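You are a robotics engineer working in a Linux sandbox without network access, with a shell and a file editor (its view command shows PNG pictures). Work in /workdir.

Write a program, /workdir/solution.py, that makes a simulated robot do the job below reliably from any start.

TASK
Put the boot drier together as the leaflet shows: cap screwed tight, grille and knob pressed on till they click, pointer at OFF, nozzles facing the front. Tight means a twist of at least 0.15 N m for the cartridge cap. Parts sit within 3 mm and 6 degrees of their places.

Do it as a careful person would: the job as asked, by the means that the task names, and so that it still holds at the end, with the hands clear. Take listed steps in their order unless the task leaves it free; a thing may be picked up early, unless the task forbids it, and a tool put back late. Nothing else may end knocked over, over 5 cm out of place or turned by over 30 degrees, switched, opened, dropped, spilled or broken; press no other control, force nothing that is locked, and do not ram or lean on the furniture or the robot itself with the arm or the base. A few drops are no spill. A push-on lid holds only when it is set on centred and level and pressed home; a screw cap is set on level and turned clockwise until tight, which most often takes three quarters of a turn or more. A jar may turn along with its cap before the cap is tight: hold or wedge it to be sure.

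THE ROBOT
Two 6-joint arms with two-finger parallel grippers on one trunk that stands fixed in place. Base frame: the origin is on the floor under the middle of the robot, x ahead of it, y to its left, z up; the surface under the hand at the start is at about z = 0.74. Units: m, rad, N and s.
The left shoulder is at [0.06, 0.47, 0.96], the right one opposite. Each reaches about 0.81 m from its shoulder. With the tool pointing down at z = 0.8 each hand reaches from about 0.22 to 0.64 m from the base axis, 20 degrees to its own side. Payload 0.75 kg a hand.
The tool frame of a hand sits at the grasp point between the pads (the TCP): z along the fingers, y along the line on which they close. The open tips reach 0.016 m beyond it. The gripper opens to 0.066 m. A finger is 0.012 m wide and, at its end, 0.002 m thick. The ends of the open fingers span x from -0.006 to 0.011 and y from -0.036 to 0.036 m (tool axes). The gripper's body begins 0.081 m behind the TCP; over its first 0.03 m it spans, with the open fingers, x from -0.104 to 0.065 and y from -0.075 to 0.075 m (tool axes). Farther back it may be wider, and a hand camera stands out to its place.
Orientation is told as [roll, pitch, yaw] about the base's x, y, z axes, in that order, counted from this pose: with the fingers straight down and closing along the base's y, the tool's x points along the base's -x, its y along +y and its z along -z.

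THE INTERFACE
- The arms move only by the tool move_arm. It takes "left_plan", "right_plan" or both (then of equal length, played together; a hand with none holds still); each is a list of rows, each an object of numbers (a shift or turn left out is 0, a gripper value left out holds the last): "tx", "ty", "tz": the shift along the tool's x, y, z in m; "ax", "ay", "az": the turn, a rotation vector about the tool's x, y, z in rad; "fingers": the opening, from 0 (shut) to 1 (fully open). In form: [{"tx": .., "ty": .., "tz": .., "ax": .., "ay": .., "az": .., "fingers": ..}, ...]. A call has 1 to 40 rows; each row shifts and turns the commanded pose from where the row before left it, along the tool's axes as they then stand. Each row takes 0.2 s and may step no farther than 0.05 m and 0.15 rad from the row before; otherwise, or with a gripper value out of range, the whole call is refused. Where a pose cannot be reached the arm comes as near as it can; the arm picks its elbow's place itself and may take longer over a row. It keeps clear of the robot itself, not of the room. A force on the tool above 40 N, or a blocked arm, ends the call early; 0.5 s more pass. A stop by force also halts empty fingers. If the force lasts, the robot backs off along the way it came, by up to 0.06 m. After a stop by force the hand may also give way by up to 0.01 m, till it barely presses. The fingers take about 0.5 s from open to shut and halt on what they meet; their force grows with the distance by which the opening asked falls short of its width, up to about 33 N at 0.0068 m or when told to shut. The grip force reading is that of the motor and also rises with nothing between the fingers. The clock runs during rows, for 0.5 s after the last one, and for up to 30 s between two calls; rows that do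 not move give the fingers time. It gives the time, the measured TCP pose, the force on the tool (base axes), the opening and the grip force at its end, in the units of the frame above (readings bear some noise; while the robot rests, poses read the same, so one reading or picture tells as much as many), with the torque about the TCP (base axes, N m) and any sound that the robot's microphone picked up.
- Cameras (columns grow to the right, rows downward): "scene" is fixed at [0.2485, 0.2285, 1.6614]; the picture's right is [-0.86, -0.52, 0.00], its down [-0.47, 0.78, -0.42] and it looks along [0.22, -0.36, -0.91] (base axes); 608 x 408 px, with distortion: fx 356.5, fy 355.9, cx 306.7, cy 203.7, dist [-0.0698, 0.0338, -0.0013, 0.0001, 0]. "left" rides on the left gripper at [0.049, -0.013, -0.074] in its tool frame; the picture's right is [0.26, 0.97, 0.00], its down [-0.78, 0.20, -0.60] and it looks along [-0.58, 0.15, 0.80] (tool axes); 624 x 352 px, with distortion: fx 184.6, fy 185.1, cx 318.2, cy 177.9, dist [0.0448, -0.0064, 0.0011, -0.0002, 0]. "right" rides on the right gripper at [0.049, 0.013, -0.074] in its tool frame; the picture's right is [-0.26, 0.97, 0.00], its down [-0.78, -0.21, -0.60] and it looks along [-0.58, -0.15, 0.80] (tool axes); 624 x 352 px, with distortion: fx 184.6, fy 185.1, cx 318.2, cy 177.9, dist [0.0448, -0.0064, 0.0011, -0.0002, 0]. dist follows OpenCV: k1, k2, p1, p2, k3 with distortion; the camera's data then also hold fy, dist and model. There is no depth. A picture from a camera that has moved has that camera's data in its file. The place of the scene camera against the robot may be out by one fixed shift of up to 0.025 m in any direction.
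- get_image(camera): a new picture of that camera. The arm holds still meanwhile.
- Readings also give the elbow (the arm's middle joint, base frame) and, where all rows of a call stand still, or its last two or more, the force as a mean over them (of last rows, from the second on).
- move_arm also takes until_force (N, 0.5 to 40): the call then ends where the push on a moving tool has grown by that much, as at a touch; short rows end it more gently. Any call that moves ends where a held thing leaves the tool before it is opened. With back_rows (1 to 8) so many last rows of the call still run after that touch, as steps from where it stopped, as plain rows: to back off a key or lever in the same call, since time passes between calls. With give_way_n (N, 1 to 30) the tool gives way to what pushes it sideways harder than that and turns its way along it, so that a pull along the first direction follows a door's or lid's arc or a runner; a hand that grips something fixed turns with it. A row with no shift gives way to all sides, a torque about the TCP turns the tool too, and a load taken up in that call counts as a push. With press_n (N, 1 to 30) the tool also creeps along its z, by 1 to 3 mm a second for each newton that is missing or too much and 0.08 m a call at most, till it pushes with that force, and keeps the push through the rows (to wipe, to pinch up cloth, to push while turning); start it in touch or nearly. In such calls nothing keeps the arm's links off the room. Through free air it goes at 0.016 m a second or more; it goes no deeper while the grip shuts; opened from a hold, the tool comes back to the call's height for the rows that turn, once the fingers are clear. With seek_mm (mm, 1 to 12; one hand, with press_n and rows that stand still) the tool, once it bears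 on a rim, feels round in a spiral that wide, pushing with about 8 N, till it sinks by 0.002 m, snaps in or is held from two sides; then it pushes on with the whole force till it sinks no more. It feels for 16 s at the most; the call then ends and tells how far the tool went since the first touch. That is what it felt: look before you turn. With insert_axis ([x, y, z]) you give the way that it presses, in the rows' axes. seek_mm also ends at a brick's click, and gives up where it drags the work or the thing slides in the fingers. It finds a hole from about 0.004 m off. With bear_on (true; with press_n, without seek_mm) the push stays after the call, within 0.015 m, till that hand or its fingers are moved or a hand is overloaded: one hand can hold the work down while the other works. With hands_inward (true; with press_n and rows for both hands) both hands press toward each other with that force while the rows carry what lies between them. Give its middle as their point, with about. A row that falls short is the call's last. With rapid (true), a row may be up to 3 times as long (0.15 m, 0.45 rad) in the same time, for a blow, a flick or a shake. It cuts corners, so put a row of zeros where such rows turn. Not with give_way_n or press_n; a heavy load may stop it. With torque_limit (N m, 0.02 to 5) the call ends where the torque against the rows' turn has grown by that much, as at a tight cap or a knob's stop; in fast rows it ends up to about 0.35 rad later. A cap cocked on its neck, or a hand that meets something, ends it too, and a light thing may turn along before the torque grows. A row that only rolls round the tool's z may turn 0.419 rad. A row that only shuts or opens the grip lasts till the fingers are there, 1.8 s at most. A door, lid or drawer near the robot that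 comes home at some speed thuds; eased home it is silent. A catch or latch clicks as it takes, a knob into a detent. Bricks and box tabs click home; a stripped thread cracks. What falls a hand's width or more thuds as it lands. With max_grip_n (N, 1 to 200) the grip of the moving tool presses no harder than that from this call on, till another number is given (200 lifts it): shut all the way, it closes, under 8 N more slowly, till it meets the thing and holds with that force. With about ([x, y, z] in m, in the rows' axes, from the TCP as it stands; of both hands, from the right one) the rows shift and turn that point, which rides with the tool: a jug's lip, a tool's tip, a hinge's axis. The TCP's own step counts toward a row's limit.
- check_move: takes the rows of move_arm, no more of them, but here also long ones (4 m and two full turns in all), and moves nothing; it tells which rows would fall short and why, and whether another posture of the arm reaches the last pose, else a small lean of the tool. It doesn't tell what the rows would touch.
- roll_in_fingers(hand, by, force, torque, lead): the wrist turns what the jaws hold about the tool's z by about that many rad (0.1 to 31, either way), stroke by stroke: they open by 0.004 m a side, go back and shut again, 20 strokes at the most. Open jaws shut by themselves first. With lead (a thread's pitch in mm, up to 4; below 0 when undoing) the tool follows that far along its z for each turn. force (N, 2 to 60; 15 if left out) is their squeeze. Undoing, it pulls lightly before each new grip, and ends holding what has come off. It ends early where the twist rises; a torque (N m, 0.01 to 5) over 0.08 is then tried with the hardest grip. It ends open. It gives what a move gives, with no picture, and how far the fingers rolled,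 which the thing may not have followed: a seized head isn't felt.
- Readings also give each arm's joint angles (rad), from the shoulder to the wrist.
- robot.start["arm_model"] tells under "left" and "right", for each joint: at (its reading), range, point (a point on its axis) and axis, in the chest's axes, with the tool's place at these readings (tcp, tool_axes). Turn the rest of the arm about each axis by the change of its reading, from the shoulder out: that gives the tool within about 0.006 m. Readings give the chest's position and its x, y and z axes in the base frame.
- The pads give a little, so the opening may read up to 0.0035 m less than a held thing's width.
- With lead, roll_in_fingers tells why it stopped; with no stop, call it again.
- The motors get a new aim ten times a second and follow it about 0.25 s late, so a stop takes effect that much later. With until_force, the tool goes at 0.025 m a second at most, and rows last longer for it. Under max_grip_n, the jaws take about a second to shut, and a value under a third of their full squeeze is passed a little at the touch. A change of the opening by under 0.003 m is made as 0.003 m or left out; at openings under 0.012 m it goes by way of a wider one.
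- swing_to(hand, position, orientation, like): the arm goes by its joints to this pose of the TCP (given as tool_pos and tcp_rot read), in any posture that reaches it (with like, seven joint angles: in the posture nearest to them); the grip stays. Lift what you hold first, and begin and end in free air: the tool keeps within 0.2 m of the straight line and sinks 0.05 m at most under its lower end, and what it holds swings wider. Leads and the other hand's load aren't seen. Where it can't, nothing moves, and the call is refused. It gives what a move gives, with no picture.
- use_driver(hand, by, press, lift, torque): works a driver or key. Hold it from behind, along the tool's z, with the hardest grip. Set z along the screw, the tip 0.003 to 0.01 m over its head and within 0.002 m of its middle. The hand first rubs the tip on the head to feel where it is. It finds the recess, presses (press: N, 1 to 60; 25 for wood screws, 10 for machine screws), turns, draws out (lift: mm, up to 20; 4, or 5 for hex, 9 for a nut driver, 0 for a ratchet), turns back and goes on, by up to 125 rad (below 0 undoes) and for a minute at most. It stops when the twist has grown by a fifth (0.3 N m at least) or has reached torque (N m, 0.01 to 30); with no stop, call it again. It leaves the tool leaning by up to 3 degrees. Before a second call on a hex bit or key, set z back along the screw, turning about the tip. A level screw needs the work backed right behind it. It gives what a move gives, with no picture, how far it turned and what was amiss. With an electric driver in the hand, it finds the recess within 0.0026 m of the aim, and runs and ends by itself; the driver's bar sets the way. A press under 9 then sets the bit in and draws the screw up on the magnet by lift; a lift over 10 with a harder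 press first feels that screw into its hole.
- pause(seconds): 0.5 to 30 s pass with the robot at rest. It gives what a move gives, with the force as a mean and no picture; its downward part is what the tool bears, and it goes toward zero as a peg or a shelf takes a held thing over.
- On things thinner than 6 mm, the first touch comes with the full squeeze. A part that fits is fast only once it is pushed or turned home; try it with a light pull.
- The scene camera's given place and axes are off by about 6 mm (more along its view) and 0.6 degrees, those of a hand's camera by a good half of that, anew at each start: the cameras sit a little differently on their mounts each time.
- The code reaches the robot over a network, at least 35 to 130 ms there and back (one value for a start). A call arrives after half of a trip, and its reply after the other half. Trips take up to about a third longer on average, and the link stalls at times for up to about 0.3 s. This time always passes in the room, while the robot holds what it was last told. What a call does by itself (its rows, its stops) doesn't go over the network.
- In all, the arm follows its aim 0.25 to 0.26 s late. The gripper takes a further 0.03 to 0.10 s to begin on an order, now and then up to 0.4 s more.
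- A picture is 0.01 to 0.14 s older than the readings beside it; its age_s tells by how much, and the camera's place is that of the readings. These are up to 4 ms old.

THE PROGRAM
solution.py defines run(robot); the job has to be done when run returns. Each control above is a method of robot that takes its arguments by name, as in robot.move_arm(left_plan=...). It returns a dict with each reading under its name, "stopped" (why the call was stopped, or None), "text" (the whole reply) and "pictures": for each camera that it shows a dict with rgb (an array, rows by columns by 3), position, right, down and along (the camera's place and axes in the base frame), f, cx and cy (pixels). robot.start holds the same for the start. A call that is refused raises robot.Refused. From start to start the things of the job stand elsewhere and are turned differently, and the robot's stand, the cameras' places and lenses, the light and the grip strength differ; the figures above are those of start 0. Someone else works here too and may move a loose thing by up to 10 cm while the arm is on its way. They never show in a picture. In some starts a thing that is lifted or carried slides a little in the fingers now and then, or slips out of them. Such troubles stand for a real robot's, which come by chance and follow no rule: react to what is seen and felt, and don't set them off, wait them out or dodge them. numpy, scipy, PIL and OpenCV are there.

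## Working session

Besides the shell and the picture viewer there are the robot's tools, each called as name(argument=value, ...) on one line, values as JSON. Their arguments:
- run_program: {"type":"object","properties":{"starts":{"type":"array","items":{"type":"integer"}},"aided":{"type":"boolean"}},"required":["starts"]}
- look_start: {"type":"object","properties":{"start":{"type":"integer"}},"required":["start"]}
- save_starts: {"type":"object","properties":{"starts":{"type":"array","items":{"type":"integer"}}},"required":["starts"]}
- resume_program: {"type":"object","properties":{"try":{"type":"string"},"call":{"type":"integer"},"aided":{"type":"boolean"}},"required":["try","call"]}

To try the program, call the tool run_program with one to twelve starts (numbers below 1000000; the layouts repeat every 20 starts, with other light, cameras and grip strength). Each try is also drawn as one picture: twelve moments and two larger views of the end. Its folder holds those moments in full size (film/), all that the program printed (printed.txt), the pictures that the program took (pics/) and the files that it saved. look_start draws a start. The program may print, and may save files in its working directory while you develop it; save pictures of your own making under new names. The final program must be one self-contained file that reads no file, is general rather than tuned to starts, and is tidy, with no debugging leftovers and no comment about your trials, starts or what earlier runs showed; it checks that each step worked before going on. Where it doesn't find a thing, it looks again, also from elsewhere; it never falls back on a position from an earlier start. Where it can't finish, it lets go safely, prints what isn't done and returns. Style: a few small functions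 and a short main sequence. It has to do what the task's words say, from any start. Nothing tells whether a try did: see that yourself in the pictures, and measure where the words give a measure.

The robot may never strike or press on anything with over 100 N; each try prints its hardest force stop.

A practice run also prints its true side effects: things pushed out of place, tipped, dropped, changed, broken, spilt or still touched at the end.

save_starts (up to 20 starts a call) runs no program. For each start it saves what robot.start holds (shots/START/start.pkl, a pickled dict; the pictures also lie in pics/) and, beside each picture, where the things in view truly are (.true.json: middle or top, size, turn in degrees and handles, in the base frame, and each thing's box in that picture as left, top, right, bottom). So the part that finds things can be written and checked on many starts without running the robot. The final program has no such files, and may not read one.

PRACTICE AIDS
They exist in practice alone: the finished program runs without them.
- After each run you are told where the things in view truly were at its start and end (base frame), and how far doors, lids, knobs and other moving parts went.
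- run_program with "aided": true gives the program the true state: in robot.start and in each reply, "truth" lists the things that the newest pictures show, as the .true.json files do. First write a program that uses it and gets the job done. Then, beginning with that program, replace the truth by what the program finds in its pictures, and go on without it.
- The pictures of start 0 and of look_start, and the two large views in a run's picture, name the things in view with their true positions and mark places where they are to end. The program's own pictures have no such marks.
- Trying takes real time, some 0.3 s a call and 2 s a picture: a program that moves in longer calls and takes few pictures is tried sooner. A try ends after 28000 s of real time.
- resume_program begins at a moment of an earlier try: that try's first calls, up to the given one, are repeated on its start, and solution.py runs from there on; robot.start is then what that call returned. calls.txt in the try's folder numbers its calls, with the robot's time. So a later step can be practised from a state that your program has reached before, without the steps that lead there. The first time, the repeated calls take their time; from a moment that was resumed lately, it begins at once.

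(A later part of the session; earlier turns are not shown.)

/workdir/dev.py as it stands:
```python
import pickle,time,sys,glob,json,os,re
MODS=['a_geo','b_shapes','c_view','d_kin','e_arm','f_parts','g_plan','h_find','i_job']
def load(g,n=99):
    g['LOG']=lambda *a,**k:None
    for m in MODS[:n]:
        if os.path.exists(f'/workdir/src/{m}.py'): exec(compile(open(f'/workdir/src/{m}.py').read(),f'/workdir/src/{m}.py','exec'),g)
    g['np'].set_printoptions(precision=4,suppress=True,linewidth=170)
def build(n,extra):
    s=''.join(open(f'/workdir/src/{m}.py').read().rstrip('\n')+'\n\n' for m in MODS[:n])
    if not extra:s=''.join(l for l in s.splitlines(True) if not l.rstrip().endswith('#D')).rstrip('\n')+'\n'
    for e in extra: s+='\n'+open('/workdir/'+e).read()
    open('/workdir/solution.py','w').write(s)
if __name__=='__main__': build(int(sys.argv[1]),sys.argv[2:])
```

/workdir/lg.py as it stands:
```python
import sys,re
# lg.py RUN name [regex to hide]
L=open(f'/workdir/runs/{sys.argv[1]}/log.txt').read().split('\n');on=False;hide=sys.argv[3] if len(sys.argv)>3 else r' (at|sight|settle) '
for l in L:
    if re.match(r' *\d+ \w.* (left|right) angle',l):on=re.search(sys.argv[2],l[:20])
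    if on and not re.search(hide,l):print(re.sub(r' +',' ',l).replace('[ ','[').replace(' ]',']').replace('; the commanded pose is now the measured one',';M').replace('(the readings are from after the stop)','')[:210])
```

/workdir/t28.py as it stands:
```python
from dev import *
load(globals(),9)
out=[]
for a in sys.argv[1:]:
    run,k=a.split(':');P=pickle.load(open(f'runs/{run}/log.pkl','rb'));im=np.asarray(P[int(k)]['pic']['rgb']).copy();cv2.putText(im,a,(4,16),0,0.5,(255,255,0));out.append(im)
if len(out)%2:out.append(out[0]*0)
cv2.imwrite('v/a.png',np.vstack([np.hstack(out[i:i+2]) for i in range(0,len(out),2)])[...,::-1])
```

run_program(starts=[161,144,145,148,149,150,151,153])

```text
start 161: the program ran to its end; ended at 754 s after 404 calls; force stops 2, the hardest at 40 N; side effects: none; picture: runs/029_start161/film.png
truly, at the start (base frame, m): boot drier base middle [0.37, 0.054, 0.775], turned -89.0 degrees; pleated air filter middle [0.234, 0.344, 0.75], turned 92.0 degrees; scent cartridge middle [0.544, 0.34, 0.765], turned -81.0 degrees; drip catcher middle [0.331, -0.175, 0.749], turned 108.0 degrees; air duct middle [0.337, 0.347, 0.819], turned -177.0 degrees; shoe nozzle middle [0.394, 0.246, 0.774], turned 135.0 degrees; air duct middle [0.508, -0.201, 0.819], turned -139.0 degrees; shoe nozzle middle [0.414, -0.163, 0.774], turned -84.0 degrees; duct brace middle [0.237, 0.164, 0.747], turned -87.0 degrees; filter grille middle [0.309, 0.254, 0.747], turned -76.0 degrees; cartridge cap middle [0.446, 0.335, 0.753], turned 159.0 degrees; timer knob middle [0.219, -0.152, 0.75], turned -174.0 degrees; leaflet middle [0.59, 0.089, 0.88], turned -85.0 degrees; suede brush middle [0.318, -0.315, 0.749], turned -90.0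 degrees; spare laces middle [0.395, -0.315, 0.748], turned -90.0 degrees; red polish tin middle [0.235, -0.315, 0.748], turned -90.0 degrees
truly, at the end (base frame, m): boot drier base middle [0.372, 0.051, 0.775], turned -89.0 degrees; pleated air filter middle [0.412, 0.051, 0.799], turned -89.0 degrees; scent cartridge middle [0.544, 0.34, 0.765], turned -81.0 degrees; drip catcher middle [0.331, -0.175, 0.749], turned 108.0 degrees; air duct middle [0.337, 0.347, 0.819], turned -177.0 degrees; shoe nozzle middle [0.228, -0.008, 0.774], turned -90.0 degrees; air duct middle [0.508, -0.201, 0.819], turned -139.0 degrees; shoe nozzle middle [0.414, -0.163, 0.774], turned -84.0 degrees; duct brace middle [0.237, 0.164, 0.747], turned -87.0 degrees; filter grille middle [0.341, 0.251, 0.747], turned -150.0 degrees; cartridge cap middle [0.446, 0.335, 0.753], turned 159.0 degrees; timer knob middle [0.219, -0.152, 0.75], turned -174.0 degrees; tongue of the washed left trainer middle [0.362, 0.552, 0.828], turned to -0.0 degrees (shut 0.0, open 50.0); green lace strap middle [0.245, 0.437, 0.757], turned -90.0 degrees; white lace strap middle [0.285, 0.437, 0.757], turned -90.0 degrees; red lace strap middle [0.325, 0.437, 0.757], turned -90.0 degrees
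truly, parts that move: tongue of the washed left trainer turns from 0 (shut) to 50 (open) degrees: -0 at the start, -0 to -0 on the way, -0 at the end; brown box left front ear turns from 90 (shut) to 0 (open) degrees: -0 at the start, -0 to -0 on the way, -0 at the end; brown box left side turns from 90 (shut) to 0 (open) degrees: 0 at the start, 0 to 0 on the way, 0 at the end
SABOTAGE grille row 8
Trying again: the grille is not in the fingers
Trying again: the grille is no longer where it was
Trying again: the grille doesn't sit right for pressing
Trying again: the grille doesn't click
Trying again: the grille doesn't sit right for pressing
Trying again: the grille doesn't click
Trying again: the grille doesn't sit right for pressing
Trying again: the grille doesn't sit right for pressing
Trying again: the grille doesn't click
Trying again: the left hand stopped: stopped in row 6 (left hand): the force on the tool passed its limit at 40 N (the readings are from after the stop); the commanded pose is now the measured one
Trying again: the grille is no longer where it was
Stopped: the grille could not be fitted
calls 403 real 721 s cpu 89 MB 296
Not done: grille, cartridge, cap, drip catcher, knob, air duct, air duct, brace, shoe nozzle, shoe nozzle

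start 144: the program ran to its end; ended at 851 s after 382 calls; force stops 0; side effects: none; picture: runs/029_start144/film.png
truly, at the start (base frame, m): boot drier base middle [0.415, 0.015, 0.775], turned -90.0 degrees; pleated air filter middle [0.552, 0.066, 0.75], turned 164.0 degrees; scent cartridge middle [0.289, 0.215, 0.765], turned -141.0 degrees; drip catcher middle [0.37, -0.237, 0.749], turned -71.0 degrees; air duct middle [0.55, 0.242, 0.819], turned -83.0 degrees; shoe nozzle middle [0.473, 0.215, 0.774], turned 166.0 degrees; air duct middle [0.518, -0.25, 0.819], turned 171.0 degrees; shoe nozzle middle [0.525, -0.167, 0.774], turned 148.0 degrees; duct brace middle [0.264, 0.034, 0.747], turned -86.0 degrees; filter grille middle [0.37, 0.253, 0.747], turned -100.0 degrees; cartridge cap middle [0.458, 0.295, 0.753], turned -92.0 degrees; timer knob middle [0.269, -0.192, 0.75], turned -173.0 degrees; white lace strap middle [0.335, 0.387, 0.757], turned -90.0 degrees; green lace strap middle [0.295, 0.387, 0.757], turned -90.0 degrees; red polish tin middle [0.285, -0.365, 0.748], turned -90.0 degrees; red lace strap middle [0.375, 0.387, 0.757], turned -90.0 degrees
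truly, at the end (base frame, m): boot drier base middle [0.415, 0.015, 0.775], turned -90.0 degrees; pleated air filter middle [0.455, 0.015, 0.799], turned 91.0 degrees; scent cartridge middle [0.375, 0.111, 0.795], turned -122.0 degrees; drip catcher middle [0.37, -0.237, 0.749], turned -71.0 degrees; air duct middle [0.55, 0.242, 0.819], turned -83.0 degrees; shoe nozzle middle [0.473, 0.215, 0.774], turned 166.0 degrees; air duct middle [0.518, -0.25, 0.819], turned 171.0 degrees; shoe nozzle middle [0.525, -0.167, 0.774], turned 148.0 degrees; duct brace middle [0.264, 0.034, 0.747], turned -86.0 degrees; filter grille middle [0.455, 0.015, 0.808], turned 90.0 degrees; cartridge cap middle [0.372, 0.11, 0.833], turned 165.0 degrees; timer knob middle [0.269, -0.192, 0.75], turned -173.0 degrees; tongue of the washed left trainer middle [0.412, 0.502, 0.828], turned to -0.0 degrees (shut 0.0, open 50.0); green lace strap middle [0.295, 0.387, 0.757], turned -90.0 degrees; white lace strap middle [0.335, 0.387, 0.757], turned -90.0 degrees; red polish tin middle [0.285, -0.365, 0.748], turned -90.0 degrees
truly, parts that move: tongue of the washed left trainer turns from 0 (shut) to 50 (open) degrees: -0 at the start, -0 to -0 on the way, -0 at the end; brown box left front ear turns from 90 (shut) to 0 (open) degrees: -0 at the start, -0 to -0 on the way, -0 at the end; brown box left back ear turns from 90 (shut) to 0 (open) degrees: 0 at the start, 0 to 0 on the way, 0 at the end
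SABOTAGE filter row 5
Trying again: the filter is not in the fingers
SABOTAGE grille row 4
Trying again: the grille is not in the fingers
SABOTAGE cap row 7
Trying again: the cap is not in the fingers
Trying again: the cap doesn't screw down
Trying again: the cap is no longer where it was
Stopped: the cap is not to be found
calls 381 real 757 s cpu 90 MB 362
Not done: cap, drip catcher, knob, air duct, air duct, brace, shoe nozzle, shoe nozzle

start 145: the program ran to its end; ended at 677 s after 321 calls; force stops 0; side effects: none; picture: runs/029_start145/film.png
truly, at the start (base frame, m): boot drier base middle [0.412, -0.001, 0.775], turned -87.0 degrees; pleated air filter middle [0.295, 0.223, 0.75], turned -82.0 degrees; scent cartridge middle [0.229, 0.195, 0.765], turned 17.0 degrees; drip catcher middle [0.364, -0.234, 0.749], turned -90.0 degrees; air duct middle [0.557, -0.121, 0.819], turned -175.0 degrees; shoe nozzle middle [0.45, 0.216, 0.774], turned -85.0 degrees; air duct middle [0.548, 0.106, 0.819], turned 97.0 degrees; shoe nozzle middle [0.443, -0.196, 0.774], turned -67.0 degrees; duct brace middle [0.277, 0.041, 0.747], turned -94.0 degrees; filter grille middle [0.375, 0.231, 0.747], turned -83.0 degrees; cartridge cap middle [0.465, 0.29, 0.753], turned -81.0 degrees; timer knob middle [0.292, -0.211, 0.75], turned -157.0 degrees; suede brush middle [0.368, -0.365, 0.749], turned -90.0 degrees; red polish tin middle [0.285, -0.365, 0.748], turned -90.0 degrees; spare laces middle [0.445, -0.365, 0.748], turned -90.0 degrees; green lace strap middle [0.295, 0.387, 0.757], turned -90.0 degrees
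truly, at the end (base frame, m): boot drier base middle [0.412, -0.001, 0.775], turned -87.0 degrees; pleated air filter middle [0.452, 0.001, 0.799], turned 93.0 degrees; drip catcher middle [0.372, -0.002, 0.802], turned -87.0 degrees; air duct middle [0.557, -0.121, 0.819], turned -175.0 degrees; shoe nozzle middle [0.45, 0.216, 0.774], turned -85.0 degrees; air duct middle [0.548, 0.106, 0.819], turned 97.0 degrees; shoe nozzle middle [0.443, -0.196, 0.774], turned -67.0 degrees; duct brace middle [0.277, 0.041, 0.747], turned -94.0 degrees; filter grille middle [0.451, 0.002, 0.808], turned -88.0 degrees; cartridge cap middle [0.367, 0.094, 0.814], turned -79.0 degrees; timer knob middle [0.307, -0.12, 0.75], turned 159.0 degrees; tongue of the washed left trainer middle [0.412, 0.502, 0.828], turned to -0.0 degrees (shut 0.0, open 50.0); green lace strap middle [0.295, 0.387, 0.757], turned -90.0 degrees; white lace strap middle [0.335, 0.387, 0.757], turned -90.0 degrees; red polish tin middle [0.285, -0.365, 0.748], turned -90.0 degrees; red lace strap middle [0.375, 0.387, 0.757], turned -90.0 degrees
truly, parts that move: tongue of the washed left trainer turns from 0 (shut) to 50 (open) degrees: -0 at the start, -0 to -0 on the way, -0 at the end; brown box left back ear turns from 90 (shut) to 0 (open) degrees: 0 at the start, 0 to 0 on the way, 0 at the end; brown box left front ear turns from 90 (shut) to 0 (open) degrees: -0 at the start, -0 to -0 on the way, -0 at the end; brown box left side turns from 90 (shut) to 0 (open) degrees: 0 at the start, 0 to 0 on the way, 0 at the end; brown box left lid wing turns from 90 (shut) to 0 (open) degrees: 0 at the start, 0 to 0 on the way, 0 at the end
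SABOTAGE cartridge row 7
Trying again: the cartridge is not in the fingers
SABOTAGE knob row 6
Trying again: the knob is not in the fingers
Stopped: the knob is not to be found
calls 320 real 627 s cpu 134 MB 360
Not done: knob, air duct, air duct, brace, shoe nozzle, shoe nozzle

start 148: the program ran to its end; ended at 888 s after 430 calls; force stops 0; side effects: none; picture: runs/029_start148/film.png
truly, at the start (base frame, m): boot drier base middle [0.365, -0.035, 0.775], turned -90.0 degrees; pleated air filter middle [0.209, 0.204, 0.75], turned -101.0 degrees; scent cartridge middle [0.545, 0.235, 0.765], turned 107.0 degrees; drip catcher middle [0.322, -0.239, 0.749], turned 130.0 degrees; air duct middle [0.503, -0.08, 0.819], turned 164.0 degrees; shoe nozzle middle [0.466, 0.153, 0.774], turned 92.0 degrees; air duct middle [0.495, -0.206, 0.819], turned -166.0 degrees; shoe nozzle middle [0.421, -0.256, 0.774], turned -22.0 degrees; duct brace middle [0.207, -0.059, 0.747], turned -91.0 degrees; filter grille middle [0.325, 0.194, 0.747], turned -90.0 degrees; cartridge cap middle [0.409, 0.235, 0.753], turned -76.0 degrees; timer knob middle [0.203, -0.258, 0.75], turned -133.0 degrees; blue lace strap middle [0.365, 0.337, 0.757], turned -90.0 degrees; red lace strap middle [0.325, 0.337, 0.757], turned -90.0 degrees; yellow lace strap middle [0.405, 0.337, 0.757], turned -90.0 degrees; white lace strap middle [0.285, 0.337, 0.757], turned -90.0 degrees
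truly, at the end (base frame, m): boot drier base middle [0.365, -0.034, 0.775], turned -90.0 degrees; pleated air filter middle [0.405, -0.035, 0.799], turned 90.0 degrees; drip catcher middle [0.325, -0.035, 0.802], turned 90.0 degrees; air duct middle [0.405, 0.045, 0.853], turned -90.0 degrees; shoe nozzle middle [0.403, 0.045, 0.947], turned -90.0 degrees; air duct middle [0.405, -0.115, 0.853], turned -90.0 degrees; shoe nozzle middle [0.402, -0.115, 0.947], turned -89.0 degrees; duct brace middle [0.406, -0.035, 0.906], turned 90.0 degrees; filter grille middle [0.405, -0.034, 0.808], turned 90.0 degrees; cartridge cap middle [0.325, 0.063, 0.814], turned -87.0 degrees; timer knob middle [0.321, -0.131, 0.811], turned -91.0 degrees; tongue of the washed left trainer middle [0.362, 0.452, 0.828], turned to -0.0 degrees (shut 0.0, open 50.0); green lace strap middle [0.245, 0.337, 0.757], turned -90.0 degrees; white lace strap middle [0.285, 0.337, 0.757], turned -90.0 degrees; red polish tin middle [0.235, -0.415, 0.748], turned -90.0 degrees; red lace strap middle [0.325, 0.337, 0.757], turned -90.0 degrees
truly, parts that move: tongue of the washed left trainer turns from 0 (shut) to 50 (open) degrees: -0 at the start, -0 to -0 on the way, -0 at the end; brown box left front ear turns from 90 (shut) to 0 (open) degrees: -0 at the start, -0 to -0 on the way, -0 at the end; brown box left back ear turns from 90 (shut) to 0 (open) degrees: 0 at the start, 0 to 0 on the way, 0 at the end
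Trying again: the filter is no longer where it was
SABOTAGE cartridge row 5
Trying again: the cartridge is not in the fingers
calls 427 real 856 s cpu 110 MB 297
The boot drier is put together.

start 149: the program ran to its end; ended at 1748 s after 726 calls; force stops 29, the hardest at 46 N; side effects: none; picture: runs/029_start149/film.png
truly, at the start (base frame, m): boot drier base middle [0.462, 0.07, 0.775], turned -91.0 degrees; pleated air filter middle [0.336, 0.29, 0.75], turned -90.0 degrees; scent cartridge middle [0.588, 0.16, 0.765], turned -48.0 degrees; drip catcher middle [0.4, -0.22, 0.749], turned -16.0 degrees; air duct middle [0.596, 0.028, 0.819], turned 120.0 degrees; shoe nozzle middle [0.511, 0.272, 0.774], turned -130.0 degrees; air duct middle [0.562, -0.243, 0.819], turned -3.0 degrees; shoe nozzle middle [0.516, -0.115, 0.774], turned -51.0 degrees; duct brace middle [0.326, 0.04, 0.747], turned -84.0 degrees; filter grille middle [0.404, 0.28, 0.747], turned -96.0 degrees; cartridge cap middle [0.5, 0.343, 0.753], turned -90.0 degrees; timer knob middle [0.431, -0.127, 0.75], turned -43.0 degrees; red polish tin middle [0.335, -0.315, 0.748], turned -90.0 degrees; green lace strap middle [0.345, 0.437, 0.757], turned -90.0 degrees; suede brush middle [0.418, -0.315, 0.749], turned -90.0 degrees; white lace strap middle [0.385, 0.437, 0.757], turned -90.0 degrees
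truly, at the end (base frame, m): boot drier base middle [0.462, 0.07, 0.775], turned -91.0 degrees; pleated air filter middle [0.503, 0.069, 0.799], turned -91.0 degrees; scent cartridge middle [0.425, 0.168, 0.795], turned -15.0 degrees; drip catcher middle [0.4, -0.22, 0.749], turned -16.0 degrees; air duct middle [0.596, 0.028, 0.819], turned 120.0 degrees; shoe nozzle middle [0.511, 0.272, 0.774], turned -130.0 degrees; air duct middle [0.562, -0.243, 0.819], turned -3.0 degrees; shoe nozzle middle [0.516, -0.115, 0.774], turned -51.0 degrees; duct brace middle [0.326, 0.04, 0.747], turned -84.0 degrees; filter grille middle [0.502, 0.069, 0.808], turned 89.0 degrees; cartridge cap middle [0.324, 0.352, 0.753], turned 89.0 degrees; timer knob middle [0.431, -0.127, 0.75], turned -43.0 degrees; green lace strap middle [0.345, 0.437, 0.757], turned -90.0 degrees; tongue of the washed left trainer middle [0.461, 0.552, 0.828], turned to -0.0 degrees (shut 0.0, open 50.0); white lace strap middle [0.385, 0.437, 0.757], turned -90.0 degrees; brown box left front ear middle [0.361, -0.417, 0.741], turned to -0.0 degrees (shut 90.0, open 0.0)
truly, parts that move: tongue of the washed left trainer turns from 0 (shut) to 50 (open) degrees: -0 at the start, -0 to -0 on the way, -0 at the end; brown box left front ear turns from 90 (shut) to 0 (open) degrees: -0 at the start, -0 to -0 on the way, -0 at the end; brown box inner wall turns from 90 (shut) to 0 (open) degrees: 0 at the start, 0 to 0 on the way, 0 at the end; brown box left side turns from 90 (shut) to 0 (open) degrees: 0 at the start, 0 to 0 on the way, 0 at the end
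SABOTAGE filter row 10
Trying again: the filter is not in the fingers
SABOTAGE cap row 5
Trying again: the cap is not in the fingers
Trying again: the cap doesn't go in
Trying again: the left hand stopped: stopped in row 6 (left hand): the force on the tool passed its limit at 45 N (the readings are from after the stop); the commanded pose is now the measured one
Trying again: the cap doesn't go in
Trying again: the cap is no longer where it was
Trying again: the left hand stopped: stopped in row 6 (left hand): the force on the tool passed its limit at 42 N (the readings are from after the stop); the commanded pose is now the measured one
Trying again: the cap doesn't go in
Trying again: the cap doesn't go in
Trying again: the cap doesn't go in
Trying again: the left hand stopped: stopped in row 6 (left hand): the force on the tool passed its limit at 40 N (the readings are from after the stop); the commanded pose is now the measured one
Trying again: the cap doesn't go in
Trying again: the left hand stopped: stopped in row 6 (left hand): the force on the tool passed its limit at 41 N (the readings are from after the stop); the commanded pose is now the measured one
Stopped: the cap could not be fitted
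calls 725 real 1937 s cpu 94 MB 311
Not done: cap, drip catcher, knob, air duct, air duct, brace, shoe nozzle, shoe nozzle

start 150: the program ran to its end; ended at 557 s after 298 calls; force stops 1, the hardest at 40 N; side effects: none; picture: runs/029_start150/film.png
truly, at the start (base frame, m): boot drier base middle [0.373, 0.078, 0.775], turned -89.0 degrees; pleated air filter middle [0.226, 0.265, 0.75], turned -71.0 degrees; scent cartridge middle [0.503, 0.054, 0.765], turned 82.0 degrees; drip catcher middle [0.305, -0.164, 0.749], turned 88.0 degrees; air duct middle [0.503, 0.183, 0.819], turned 150.0 degrees; shoe nozzle middle [0.464, 0.263, 0.774], turned 71.0 degrees; air duct middle [0.502, -0.124, 0.819], turned 132.0 degrees; shoe nozzle middle [0.411, -0.105, 0.774], turned -79.0 degrees; duct brace middle [0.217, 0.059, 0.747], turned -86.0 degrees; filter grille middle [0.325, 0.282, 0.747], turned 96.0 degrees; cartridge cap middle [0.397, 0.335, 0.753], turned -95.0 degrees; timer knob middle [0.225, -0.104, 0.75], turned -120.0 degrees; suede brush middle [0.318, -0.315, 0.749], turned -90.0 degrees; red polish tin middle [0.235, -0.315, 0.748], turned -90.0 degrees; white lace strap middle [0.285, 0.437, 0.757], turned -90.0 degrees; red lace strap middle [0.325, 0.437, 0.757], turned -90.0 degrees
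truly, at the end (base frame, m): boot drier base middle [0.372, 0.076, 0.775], turned -88.0 degrees; pleated air filter middle [0.413, 0.077, 0.799], turned 92.0 degrees; scent cartridge middle [0.28, 0.374, 0.752], turned -92.0 degrees; drip catcher middle [0.305, -0.164, 0.749], turned 88.0 degrees; air duct middle [0.503, 0.183, 0.819], turned 150.0 degrees; shoe nozzle middle [0.464, 0.263, 0.774], turned 71.0 degrees; air duct middle [0.502, -0.124, 0.819], turned 132.0 degrees; shoe nozzle middle [0.411, -0.105, 0.774], turned -79.0 degrees; duct brace middle [0.217, 0.059, 0.747], turned -86.0 degrees; filter grille middle [0.412, 0.077, 0.808], turned 92.0 degrees; cartridge cap middle [0.327, 0.355, 0.763], turned -87.0 degrees; timer knob middle [0.225, -0.104, 0.75], turned -120.0 degrees; tongue of the washed left trainer middle [0.362, 0.552, 0.828], turned to -0.0 degrees (shut 0.0, open 50.0); green lace strap middle [0.245, 0.437, 0.757], turned -90.0 degrees; white lace strap middle [0.285, 0.437, 0.757], turned -90.0 degrees; red lace strap middle [0.325, 0.437, 0.757], turned -90.0 degrees
truly, parts that move: tongue of the washed left trainer turns from 0 (shut) to 50 (open) degrees: -0 at the start, -0 to -0 on the way, -0 at the end; brown box left front ear turns from 90 (shut) to 0 (open) degrees: -0 at the start, -0 to -0 on the way, -0 at the end; brown box wall top turns from 90 (shut) to 0 (open) degrees: -0 at the start, -0 to -0 on the way, -0 at the end; brown box left back ear turns from 90 (shut) to 0 (open) degrees: 0 at the start, 0 to 0 on the way, 0 at the end; brown box left lid wing turns from 90 (shut) to 0 (open) degrees: 0 at the start, 0 to 0 on the way, 0 at the end; brown box left side turns from 90 (shut) to 0 (open) degrees: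 0 at the start, 0 to 0 on the way, 0 at the end
SABOTAGE filter row 6
Trying again: the filter is not in the fingers
SABOTAGE grille row 10
Trying again: the grille is not in the fingers
SABOTAGE cartridge row 10
Trying again: the cartridge is not in the fingers
Trying again: the left hand stopped: stopped in row 7 (left hand): the force on the tool passed its limit at 40 N (the readings are from after the stop); the commanded pose is now the measured one
Stopped: the cap is not to be found
calls 297 real 515 s cpu 90 MB 350
Not done: cap, drip catcher, knob, air duct, air duct, brace, shoe nozzle, shoe nozzle

start 151: the program ran to its end; ended at 1286 s after 469 calls; force stops 1, the hardest at 40 N; side effects: none; picture: runs/029_start151/film.png
truly, at the start (base frame, m): boot drier base middle [0.411, 0.06, 0.775], turned -92.0 degrees; pleated air filter middle [0.288, 0.311, 0.75], turned -77.0 degrees; scent cartridge middle [0.533, 0.193, 0.765], turned 15.0 degrees; drip catcher middle [0.387, -0.172, 0.749], turned -83.0 degrees; air duct middle [0.565, 0.35, 0.819], turned 17.0 degrees; shoe nozzle middle [0.542, 0.254, 0.774], turned -25.0 degrees; air duct middle [0.546, 0.089, 0.819], turned -31.0 degrees; shoe nozzle middle [0.492, -0.15, 0.774], turned -82.0 degrees; duct brace middle [0.271, 0.061, 0.747], turned -86.0 degrees; filter grille middle [0.375, 0.301, 0.747], turned 78.0 degrees; cartridge cap middle [0.467, 0.282, 0.753], turned -101.0 degrees; timer knob middle [0.258, -0.094, 0.75], turned -124.0 degrees; suede brush middle [0.368, -0.315, 0.749], turned -90.0 degrees; red polish tin middle [0.285, -0.315, 0.748], turned -90.0 degrees; red lace strap middle [0.375, 0.437, 0.757], turned -90.0 degrees; white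 lace strap middle [0.335, 0.437, 0.757], turned -90.0 degrees
truly, at the end (base frame, m): boot drier base middle [0.411, 0.06, 0.775], turned -92.0 degrees; pleated air filter middle [0.452, 0.058, 0.799], turned -92.0 degrees; drip catcher middle [0.372, 0.061, 0.802], turned -92.0 degrees; air duct middle [0.449, -0.022, 0.854], turned -92.0 degrees; shoe nozzle middle [0.542, 0.254, 0.774], turned -25.0 degrees; air duct middle [0.568, 0.105, 0.8], turned -90.0 degrees; shoe nozzle middle [0.492, -0.15, 0.774], turned -82.0 degrees; duct brace middle [0.271, 0.061, 0.747], turned -86.0 degrees; filter grille middle [0.451, 0.058, 0.808], turned -92.0 degrees; cartridge cap middle [0.374, 0.158, 0.814], turned -126.0 degrees; timer knob middle [0.364, -0.036, 0.811], turned -91.0 degrees; tongue of the washed left trainer middle [0.412, 0.552, 0.828], turned to -0.0 degrees (shut 0.0, open 50.0); green lace strap middle [0.295, 0.437, 0.757], turned -90.0 degrees; white lace strap middle [0.335, 0.437, 0.757], turned -90.0 degrees; red lace strap middle [0.375, 0.437, 0.757], turned -90.0 degrees; brown box left front ear middle [0.31, -0.417, 0.741], turned to -0.0 degrees (shut 90.0, open 0.0)
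truly, parts that move: tongue of the washed left trainer turns from 0 (shut) to 50 (open) degrees: -0 at the start, -0 to -0 on the way, -0 at the end; brown box left front ear turns from 90 (shut) to 0 (open) degrees: -0 at the start, -0 to -0 on the way, -0 at the end; brown box inner wall turns from 90 (shut) to 0 (open) degrees: 0 at the start, 0 to 0 on the way, 0 at the end; brown box left back ear turns from 90 (shut) to 0 (open) degrees: 0 at the start, 0 to 0 on the way, 0 at the end; brown box left side turns from 90 (shut) to 0 (open) degrees: 0 at the start, 0 to 0 on the way, 0 at the end; brown box wall top turns from 90 (shut) to 0 (open) degrees: -0 at the start, -0 to -0 on the way, -0 at the end; brown box left lid wing turns from 90 (shut) to 0 (open) degrees: 0 at the start, 0 to 0 on the way, 0 at the end; brown box front wall turns from 90 (shut) to 0 (open) degrees: -0 at the start, -0 to -0 on the way, -0 at the end
SABOTAGE drip catcher row 10
Trying again: the drip catcher is not in the fingers
Trying again: the knob doesn't click
SABOTAGE air duct row 5
Trying again: the air duct is not in the fingers
SABOTAGE air duct row 10
Trying again: the air duct is not in the fingers
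Trying again: the air duct is no longer where it was
Trying again: the air duct is no longer where it was
Trying again: the air duct is no longer where it was
Stopped: the air duct is not to be found
calls 468 real 1336 s cpu 497 MB 387
Not done: air duct, brace, shoe nozzle, shoe nozzle

start 153: the program ran to its end; ended at 2050 s after 900 calls; force stops 17, the hardest at 48 N; side effects: none; picture: runs/029_start153/film.png
truly, at the start (base frame, m): boot drier base middle [0.426, -0.027, 0.775], turned -90.0 degrees; pleated air filter middle [0.284, 0.219, 0.75], turned -76.0 degrees; scent cartridge middle [0.559, 0.084, 0.765], turned -45.0 degrees; drip catcher middle [0.329, -0.317, 0.749], turned -179.0 degrees; air duct middle [0.652, 0.238, 0.819], turned -36.0 degrees; shoe nozzle middle [0.524, 0.169, 0.774], turned -129.0 degrees; air duct middle [0.615, -0.308, 0.819], turned -49.0 degrees; shoe nozzle middle [0.468, -0.226, 0.774], turned -95.0 degrees; duct brace middle [0.274, 0.017, 0.747], turned -83.0 degrees; filter grille middle [0.383, 0.178, 0.747], turned 179.0 degrees; cartridge cap middle [0.49, 0.247, 0.753], turned -175.0 degrees; timer knob middle [0.305, -0.181, 0.75], turned 164.0 degrees; suede brush middle [0.368, -0.415, 0.749], turned -90.0 degrees; red polish tin middle [0.285, -0.415, 0.748], turned -90.0 degrees; spare laces middle [0.445, -0.415, 0.748], turned -90.0 degrees; white lace strap middle [0.335, 0.337, 0.757], turned -90.0 degrees
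truly, at the end (base frame, m): boot drier base middle [0.428, -0.026, 0.775], turned -92.0 degrees; pleated air filter middle [0.468, -0.027, 0.799], turned 88.0 degrees; scent cartridge middle [0.391, 0.073, 0.795], turned 149.0 degrees; drip catcher middle [0.329, -0.317, 0.749], turned -179.0 degrees; air duct middle [0.286, 0.253, 0.82], turned -113.0 degrees; shoe nozzle middle [0.425, 0.181, 0.764], turned 139.0 degrees; air duct middle [0.615, -0.308, 0.819], turned -49.0 degrees; shoe nozzle middle [0.468, -0.226, 0.774], turned -95.0 degrees; duct brace middle [0.274, 0.017, 0.747], turned -83.0 degrees; filter grille middle [0.468, -0.027, 0.808], turned 88.0 degrees; cartridge cap middle [0.509, 0.253, 0.753], turned -90.0 degrees; timer knob middle [0.305, -0.181, 0.75], turned 164.0 degrees; tongue of the washed left trainer middle [0.412, 0.452, 0.828], turned to -0.0 degrees (shut 0.0, open 50.0); green lace strap middle [0.295, 0.337, 0.757], turned -90.0 degrees; red polish tin middle [0.285, -0.415, 0.748], turned -90.0 degrees; white lace strap middle [0.335, 0.337, 0.757], turned -90.0 degrees
truly, parts that move: tongue of the washed left trainer turns from 0 (shut) to 50 (open) degrees: -0 at the start, -0 to -0 on the way, -0 at the end
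Trying again: the filter is not in its place
SABOTAGE cartridge row 4
Trying again: the cartridge is not in the fingers
Trying again: the cartridge is no longer where it was
Trying again: the cartridge is no longer where it was
SABOTAGE shoe nozzle row 10
Trying again: the shoe nozzle is not in the fingers
Trying again: the cartridge is not in its place
Trying again: the cartridge is not in its place
SABOTAGE cap row 4
Trying again: the cap is not in the fingers
Trying again: the cap doesn't go in
Trying again: the cap doesn't go in
Trying again: the cap doesn't go in
Trying again: the cap doesn't go in
Trying again: the cap doesn't go in
Trying again: the cap doesn't go in
Trying again: the cap doesn't go in
Trying again: the cap doesn't go in
Trying again: the cap doesn't go in
Trying again: the cap doesn't go in
Trying again: the cap is no longer where it was
Stopped: the cap could not be fitted
calls 899 real 2169 s cpu 143 MB 345
Not done: cap, drip catcher, knob, air duct, air duct, brace, shoe nozzle, shoe nozzle
```

```bash
cd /workdir; for r in 161 144 145 148 149 150 151 153; do echo "== $r"; grep -n -A14 "SABOTAGE" runs/029_start$r/log.txt | grep -v arrive | grep -E "SABOT|find| angle |>>>" | cut -c1-190; done
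```

```text
== 161
87: 91 >>> SABOTAGE grille row 8
89- 93 >>> Trying again: the grille is not in the fingers
92- 97   find grille 0.56 [-213.9   10.    -0.1    0.     0.    64.7    1. ] [56 37] #17
93- 97 grille left angle 0 w 51 h 8 aside 8 ahead 0 lean -8 open 66 cost 0.4 to [  0.   40.1  60.3 180. ]
== 144
43: 44 >>> SABOTAGE filter row 5
46- 46 >>> Trying again: the filter is not in the fingers
49- 50   find filter 0.82 [-59.6 143.3  -0.1   0.   -0.   49.2   1. ] [81] #4
50- 50 filter left angle 0 w 42 h 14 aside 0 ahead 0 lean 15 open 58 cost 1.1 to [ 0.  40.1 50.   0. ]
84: 84 >>> SABOTAGE grille row 4
87- 86 >>> Trying again: the grille is not in the fingers
90- 90   find grille 0.87 [-229.8  -55.2   -0.4    0.     0.   156.4    1. ] [87] #16
91- 90 grille left angle 180 w 51 h 8 aside 0 ahead 0 lean -15 open 66 cost 0.5 to [ 0.  40.1 60.3  0. ]
153:151 >>> SABOTAGE cap row 7
155-153 >>> Trying again: the cap is not in the fingers
158-159   find cap 0.82 [-311.5  -25.3    0.2    0.     0.    24.2    1. ] [82] #36
159-159 cap left angle 330 w 42 h 17 aside -2 ahead 0 lean 0 open 58 cost 0.4 to [-97.  -40.   60.5  60. ]
== 145
98: 97 >>> SABOTAGE cartridge row 7
100- 99 >>> Trying again: the cartridge is not in the fingers
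103-103   find cartridge 0.78 [-113.6  -69.5   60.6   -0.1    0.3    1.2    1. ] [18 23 77 72] #19
104-103 cartridge left angle 0 w 25 h 44 aside 0 ahead 0 lean 0 open 41 cost 0.0 to [-97. -40.  30.   0.]
208:216 >>> SABOTAGE knob row 6
210-218 >>> Trying again: the knob is not in the fingers
213-224   find knob 0.41 [213.3  46.4  -0.2   0.    0.  -41.4   1. ] [41 38] #45
215-226   find knob 0.32 [ 111.4 -110.4    0.2   -0.    -0.   144.     1. ] [32 28] #46
218-229   find knob 0.32 [ 111.4 -110.4    0.2   -0.    -0.   144.     1. ] [32 28] #47
220-231   find knob 0.32 [ 111.4 -110.4    0.2   -0.    -0.   144.     1. ] [32 28] #48
222-233   find knob 0.35 [ 112.2 -109.9    0.2   -0.    -0.    70.4    1. ] [35 28] #49
== 148
116:117 >>> SABOTAGE cartridge row 5
119-119 >>> Trying again: the cartridge is not in the fingers
122-123   find cartridge 0.68 [-284.    80.3   12.9   43.5   99.5   99.9    0. ] [28 67 29 51] #24
123-123 shoe nozzle left angle 270 w 50 h 12 aside 0 ahead 0 lean -8 open 66 cost 0.1 to [-280. -100.    0.  135.]
== 149
43: 44 >>> SABOTAGE filter row 10
46- 46 >>> Trying again: the filter is not in the fingers
49- 50   find filter 0.57 [-171.3 -153.1    0.7   -0.     0.    96.     1. ] [57 30] #4
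50- 50 filter left angle 0 w 42 h 14 aside 0 ahead 0 lean -15 open 58 cost 0.3 to [  0.   40.1  50.  180. ]
141:138 >>> SABOTAGE cap row 5
143-140 >>> Trying again: the cap is not in the fingers
146-144   find cap 0.78 [-301.7  -48.7    0.1    0.     0.1   11.2    1. ] [78] #31
147-144 cap left angle 345 w 42 h 17 aside -2 ahead 0 lean 0 open 58 cost 0.1 to [-97.  -40.   60.5  45. ]
== 150
43: 44 >>> SABOTAGE filter row 6
46- 46 >>> Trying again: the filter is not in the fingers
49- 50   find filter 0.81 [-176.7 -127.3   -0.2    0.    -0.   -13.8    1. ] [80] #4
50- 50 filter left angle 90 w 56 h 14 aside 0 ahead 0 lean -15 open 66 cost 1.3 to [  0.   40.1  50.  180. ]
84: 84 >>> SABOTAGE grille row 10
86- 86 >>> Trying again: the grille is not in the fingers
89- 90   find grille 0.88 [-34.5  34.4  66.8 -11.8  -9.1 179.1   1. ] [60 87] #16
90- 90 grille left angle 180 w 51 h 8 aside 0 ahead 0 lean 0 open 66 cost 0.0 to [  0.   40.1  60.3 180. ]
131:130 >>> SABOTAGE cartridge row 10
133-132 >>> Trying again: the cartridge is not in the fingers
136-136   find cartridge 0.83 [-76.3 -10.9  74.3  40.4 101.8 102.3   0. ] [17 38 40 82] #29
137-136 cartridge left angle 270 w 25 h 44 aside 0 ahead 0 lean 70 open 41 cost 4.3 to [-97. -40.  30.  60.]
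== 151
169:177 >>> SABOTAGE drip catcher row 10
171-179 >>> Trying again: the drip catcher is not in the fingers
174-183   find drip catcher 0.56 [196.3 -22.4  -0.4   0.    0.  136.8   1. ] [55 34] #34
175-183 drip catcher right angle 0 w 50 h 13 aside 0 ahead 0 lean 15 open 66 cost 0.6 to [  0.  -40.   53.5 180. ]
295:299 >>> SABOTAGE air duct row 5
298-301 >>> Trying again: the air duct is not in the fingers
301-307   find air duct 0.55 [-329.9   98.5   24.3   66.6   68.3  -56.6   -0. ] [22 45 54  0  0  0] #66
302-307 air duct left angle 180 w 36 h 110 aside 0 ahead 0 lean 15 open 52 cost 0.4 to [-80.   40.1  34.  180. ]
315:320 >>> SABOTAGE air duct row 10
317-322 >>> Trying again: the air duct is not in the fingers
320-328   find air duct 0.54 [-51.1 216.9  26.5  95.1   0.7   0.9  -0.1] [27 54 35 32 51 34] #71
321-328 air duct left angle 180 w 28 h 140 aside 0 ahead 0 lean -90 open 43 cost 5.0 to [-180.3 -148.2   27.2 -146.8]
324-331 >>> Trying again: the air duct is no longer where it was
327-337   find air duct 0.52 [-327.8   98.7    1.6   81.7    7.     7.9    0.1] [15 52 27  0  0  0] #73
328-337 air duct left angle 90 w 42 h 140 aside 0 ahead 0 lean -70 open 58 cost 2.0 to [ 80.   40.1  34.  180. ]
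== 153
121:123 >>> SABOTAGE cartridge row 4
123-125 >>> Trying again: the cartridge is not in the fingers
126-131   find cartridge 0.53 [-105.6   33.4   71.5   69.    67.5   70.5    0. ] [17 30 27 52] #26
127-131 cartridge right angle 270 w 25 h 44 aside 0 ahead 0 lean 60 open 41 cost 1.7 to [-97. -40.  30. 180.]
133-137 >>> Trying again: the cartridge is no longer where it was
159:167 >>> SABOTAGE shoe nozzle row 10
161-169 >>> Trying again: the shoe nozzle is not in the fingers
164-175   find shoe nozzle 0.72 [-187.3   25.6   28.    41.8  -90.    36.7   -0.1] [36 40 31 55 71 43 36 28 33 35] #36
165-175 air duct left angle 0 w 36 h 110 aside 0 ahead 0 lean 22 open 52 cost 0.6 to [-280.  -140.     0.   -22.5]
279:291 >>> SABOTAGE cap row 4
281-293 >>> Trying again: the cap is not in the fingers
284-299   find cap 0.73 [-295.1  -38.9    0.5    0.     0.1   24.1    1. ] [73] #70
285-299 cap left angle 300 w 42 h 17 aside -2 ahead 0 lean 0 open 58 cost 0.4 to [-97.  -40.   60.5  90. ]
```

```bash
cd /workdir; python3 t28.py 029_start161:17 029_start161:19 029_start144:37 029_start149:33 029_start153:72 029_start145:46; python3 lg.py 029_start149 cap ' (at|settle|arrive) ' | sed -n 12,50p | cut -c1-170
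```

```text
149 sight 0.84 104 [-0.1 -0.3 0.1 -0. -0. -0.] #33
151 sight 0.79 120 [0.2 -0. 0.4 -0. 0. 0.] #34
153 sight 0.83 137 [-0.3 0.2 0.1 0. 0.1 -0.] #35
156 shut 40.4 of 42.0
159 held 0.80 148 [0.1 0.2 0.1 -0.1 0.4 -0.1] slid 0.80 150 [0.1 0.2 0.1 -0.1 0.5 -0.] #36
159 drier 0.90 560 [-0.6 0.7 1.4 -0.1 0.2 -0.2]
161 held 0.82 149 [0.1 0.1 -0.1 0.2 -0.2 -0.2] slid 0.82 149 [0.1 0.1 -0.1 0.2 -0.2 -0.3] #37
161 drier 0.93 569 [-0.4 0.7 1.1 -0. 0.2 -0.1]
167 dip [1. 1.6 -0.8] [-4.9, 4.0, 32.1]
168 [move_arm] the left tool went since the first touch: [0.0088, 0.0019, -0.0004]
168 seek [-2.7 8.4 -1.3]
170 held 0.23 151 [-0.8 -0.3 0.5 0.1 -0.2 -0.] slid 0.81 168 [-0.8 0. 11.2 -0. -2.6 0.2] !SLID #38
170 drier 0.91 584 [-0.4 0.9 0.9 0. 0.2 -0.1]
176 dip [2.7 2.5 0.7] [-5.9, 3.2, 31.4]
177 [move_arm] the left tool went since the first touch: [-0.003, -0.005, -0.0003]
177 seek [6.7 -1.5 -0.1]
179 held 0.22 169 [0.1 0.5 0.6 0.3 -0.4 0.] slid 0.72 191 [-1.2 -0. 10.3 -0.2 -1.7 -0.1] !SLID #39
179 drier 0.93 581 [-0.2 0.8 0.8 0. 0.2 -0.2]
185 dip [1.6 4.3 10.1] [3.0, -3.0, 4.8]
186 [move_arm] the left tool went since the first touch: [-0.0012, 0.0019, 0.0]
186 seek [0.7 4.2 10.1]
188 held 0.70 192 [0.2 -0. 0.3 0.5 0.2 -0.2] slid 0.72 191 [0.9 0.2 0.4 -0.6 3.4 -0.] #40
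188 drier 0.93 600 [-0.4 0.9 1.1 0.1 0.1 -0.1]
194 dip [2.3 3.4 9.4] [1.1, -0.4, 3.5]
195 [move_arm] the left tool went since the first touch: [-0.0013, -0.0005, 0.0]
195 seek [4.4 3.9 9.5]
195 >>> Trying again: the cap doesn't go in
198 held 0.63 192 [0.3 0. 0.2 0.1 0.2 -0.2] slid 0.75 192 [0.8 0.2 0.2 -0.5 2.8 0.1] !SLID #41
201 lower 9.3 [4.9, 0.7, 5.2]
204 sight 0.77 105 [-0.6 -3.4 0.2 0. 0. -0.] #42
204 cap left angle 345 w 42 h 17 aside -2 ahead 0 lean 0 open 58 cost 0.3 to [-97. -40. 60.5 45.]
207 sight 0.80 97 [-0.2 0. 0.5 0. 0. 0.] #43
209 sight 0.81 107 [-0.2 0.1 0.1 0. 0.1 -0.] #44
211 sight 0.76 119 [0.1 -0.1 0.1 0. 0.1 -0.] #45
213 sight 0.76 137 [0. 0.1 0. -0. 0.1 -0.] #46
215 shut 39.4 of 42.0
218 held 0.82 136 [0.6 0.3 0.4 0.1 0.1 -0.] slid 0.81 137 [0.6 0.3 0.5 0. 0.2 0.] #47
218 drier 0.90 538 [-0.3 0.7 1.1 -0. 0.1 -0.2]
220 held 0.82 138 [-0.1 -0. 0.2 -0.2 0.1 0.] slid 0.81 138 [-0.1 -0. 0.2 -0.2 0.1 -0.1] #48
```

View /workdir/v/a.png

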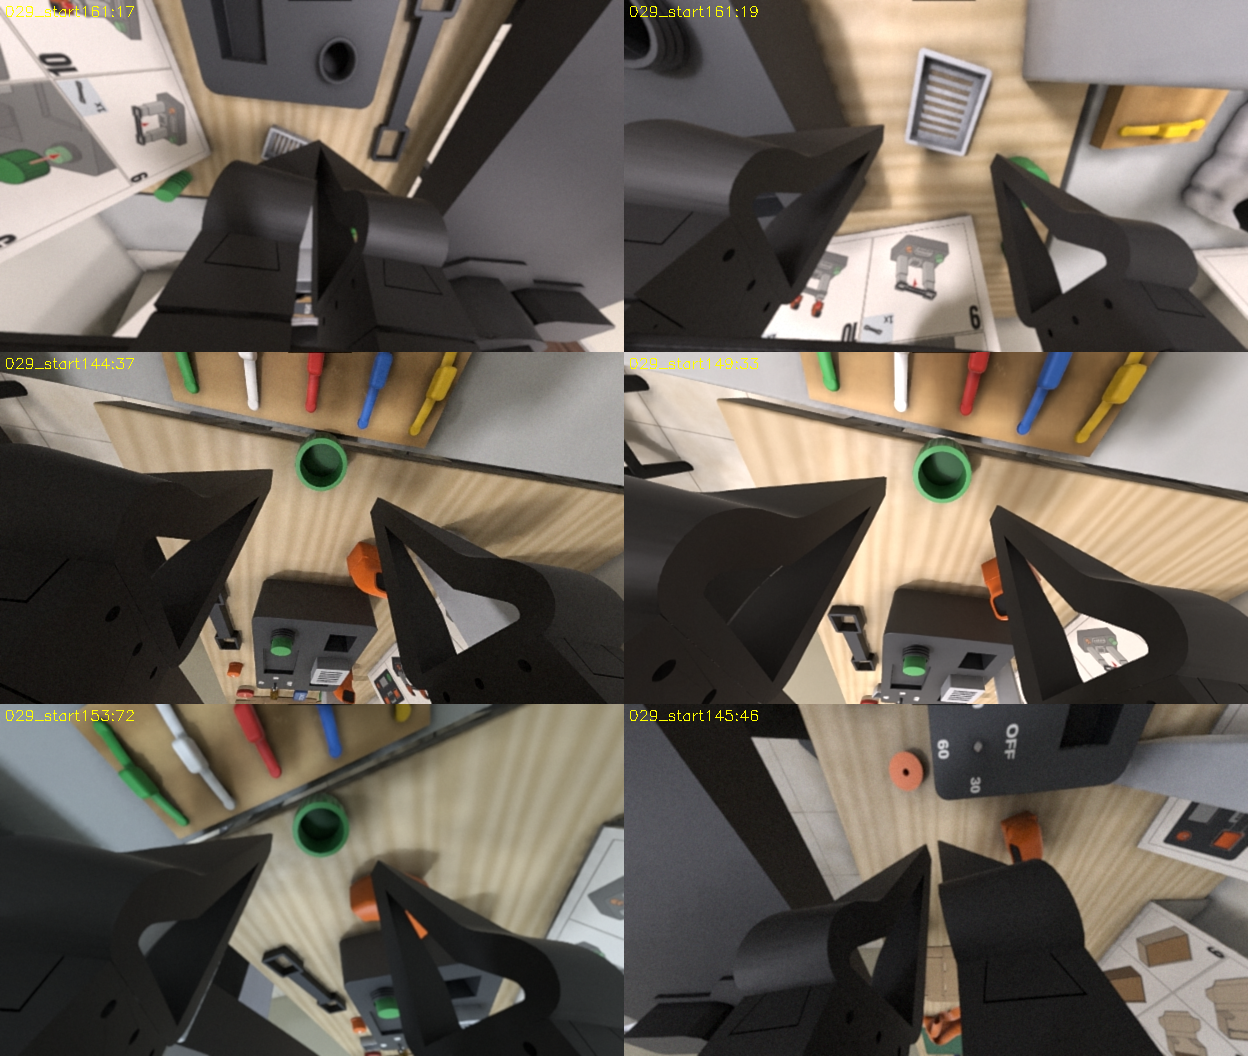

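```bash
cd /workdir; grep -l "not in the fingers" runs/*/printed.txt | grep -v 029_ | while read f; do d=$(dirname $f); echo "== $d"; grep -B3 -A8 "not in the fingers" $d/log.txt | grep -vE "arrive|settle| at " | cut -c1-200; done; ls runs | wc -l
```

```text
== runs/019_start78
303    shut 4.4 of 5.0
305       [move_arm] stopped in row 5 (left hand): the held thing left the tool; the commanded pose is now the measured one
305 >>> Trying again: the brace is not in the fingers
310   find brace 0.70 [  13.5 -154.2    0.3  177.4]
310 brace right angle 90 w 5 h 7 aside 0 ahead 104 lean 0 open 21 cost 3.3 to [280.  20.   0. -90.]
313    sight 0.61 580 [ 0.6 -0.2 -0.3 -0.1  0.1  0. ] #65
315    sight 0.62 620 [-0.1  0.  -0.1 -0.1  0.1 -0. ] #66
317    sight 0.59 651 [ 0.5 -0.   0.2 -0.1 -0.   0.1] #67
== runs/020_start71
169    shut 48.6 of 50.0
171       [move_arm] stopped in row 11 (right hand): the held thing left the tool; the commanded pose is now the measured one
171 >>> Trying again: the drip catcher is not in the fingers
175   find drip catcher 0.67 [208.3  -9.7  -0.3 154.7]
175 drip catcher right angle 0 w 50 h 13 aside 0 ahead 0 lean -15 open 66 cost 0.5 to [  0.  -40.   53.5  -0. ]
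178    sight 0.79 449 [-0.2  0.3  0.9  0.1  0.1 -1.1] #33
180    sight 0.77 492 [0.  0.2 0.5 0.1 0.1 0.1] #34
182    sight 0.81 539 [ 0.2 -0.3  0.6 -0.1 -0.1 -0.1] #35
== runs/024_start112
297    shut 4.2 of 5.0
299       [move_arm] stopped in row 5 (left hand): the held thing left the tool; the commanded pose is now the measured one
299 >>> Trying again: the brace is not in the fingers
304   find brace 0.62 [  40.6 -151.     0.5    2.2]
304 brace right angle 270 w 5 h 7 aside 0 ahead 104 lean 8 open 21 cost 4.3 to [ 180.  -120.     0.    22.5]
307    sight 0.68 571 [-0.3  1.4 -0.3  0.2 -0.  -0.2] #65
309    sight 0.68 621 [ 0.1  0.  -0.3  0.2 -0.1  0. ] #66
311    sight 0.68 628 [-0.   0.3  0.2  0.2 -0.  -0. ] #67
== runs/025_start120
243    shut 48.9 of 50.0
245       [move_arm] stopped in row 12 (right hand): the held thing left the tool; the commanded pose is now the measured one
245 >>> Trying again: the drip catcher is not in the fingers
249   find drip catcher 0.27 [135.7 174.2  -0.3 173.4]
251   find drip catcher 0.26 [ 144.4 -198.9   -0.2 -179.1]
254   find drip catcher 0.46 [-229.8  187.7   -0.1 -127.6]
256   find drip catcher 0.24 [-257.   -15.6    0.1 -163.1]
258   find drip catcher 0.26 [-265.4  -15.3   -0.  -124. ]
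260   find drip catcher 0.24 [-328.5 -162.    -0.1  -90.4]
262   find drip catcher 0.24 [-335.6  129.8    0.1   89.4]
262   find drip catcher 0.24 [-335.6  129.8    0.1   89.4]
== runs/025_start127
291    shut 35.2 of 36.0
293       [move_arm] stopped in row 10 (right hand): the held thing left the tool; the commanded pose is now the measured one
293 >>> Trying again: the air duct is not in the fingers
299   find air duct 0.67 [211.7 106.7   0.9 137.7]
299 air duct right angle 0 w 36 h 110 aside 0 ahead 0 lean 8 open 52 cost 0.1 to [ 80.   40.1  34.  180. ]
302    sight 0.69 276 [ 0.3  0.1  0.9  0.1 -0.1 -0.5] #57
304    sight 0.71 301 [-0.1  0.3  0.2 -0.  -0.   0. ] #58
306    sight 0.62 337 [ 0.3 -0.3  0.  -0.1  0.  -0.1] #59
95
```

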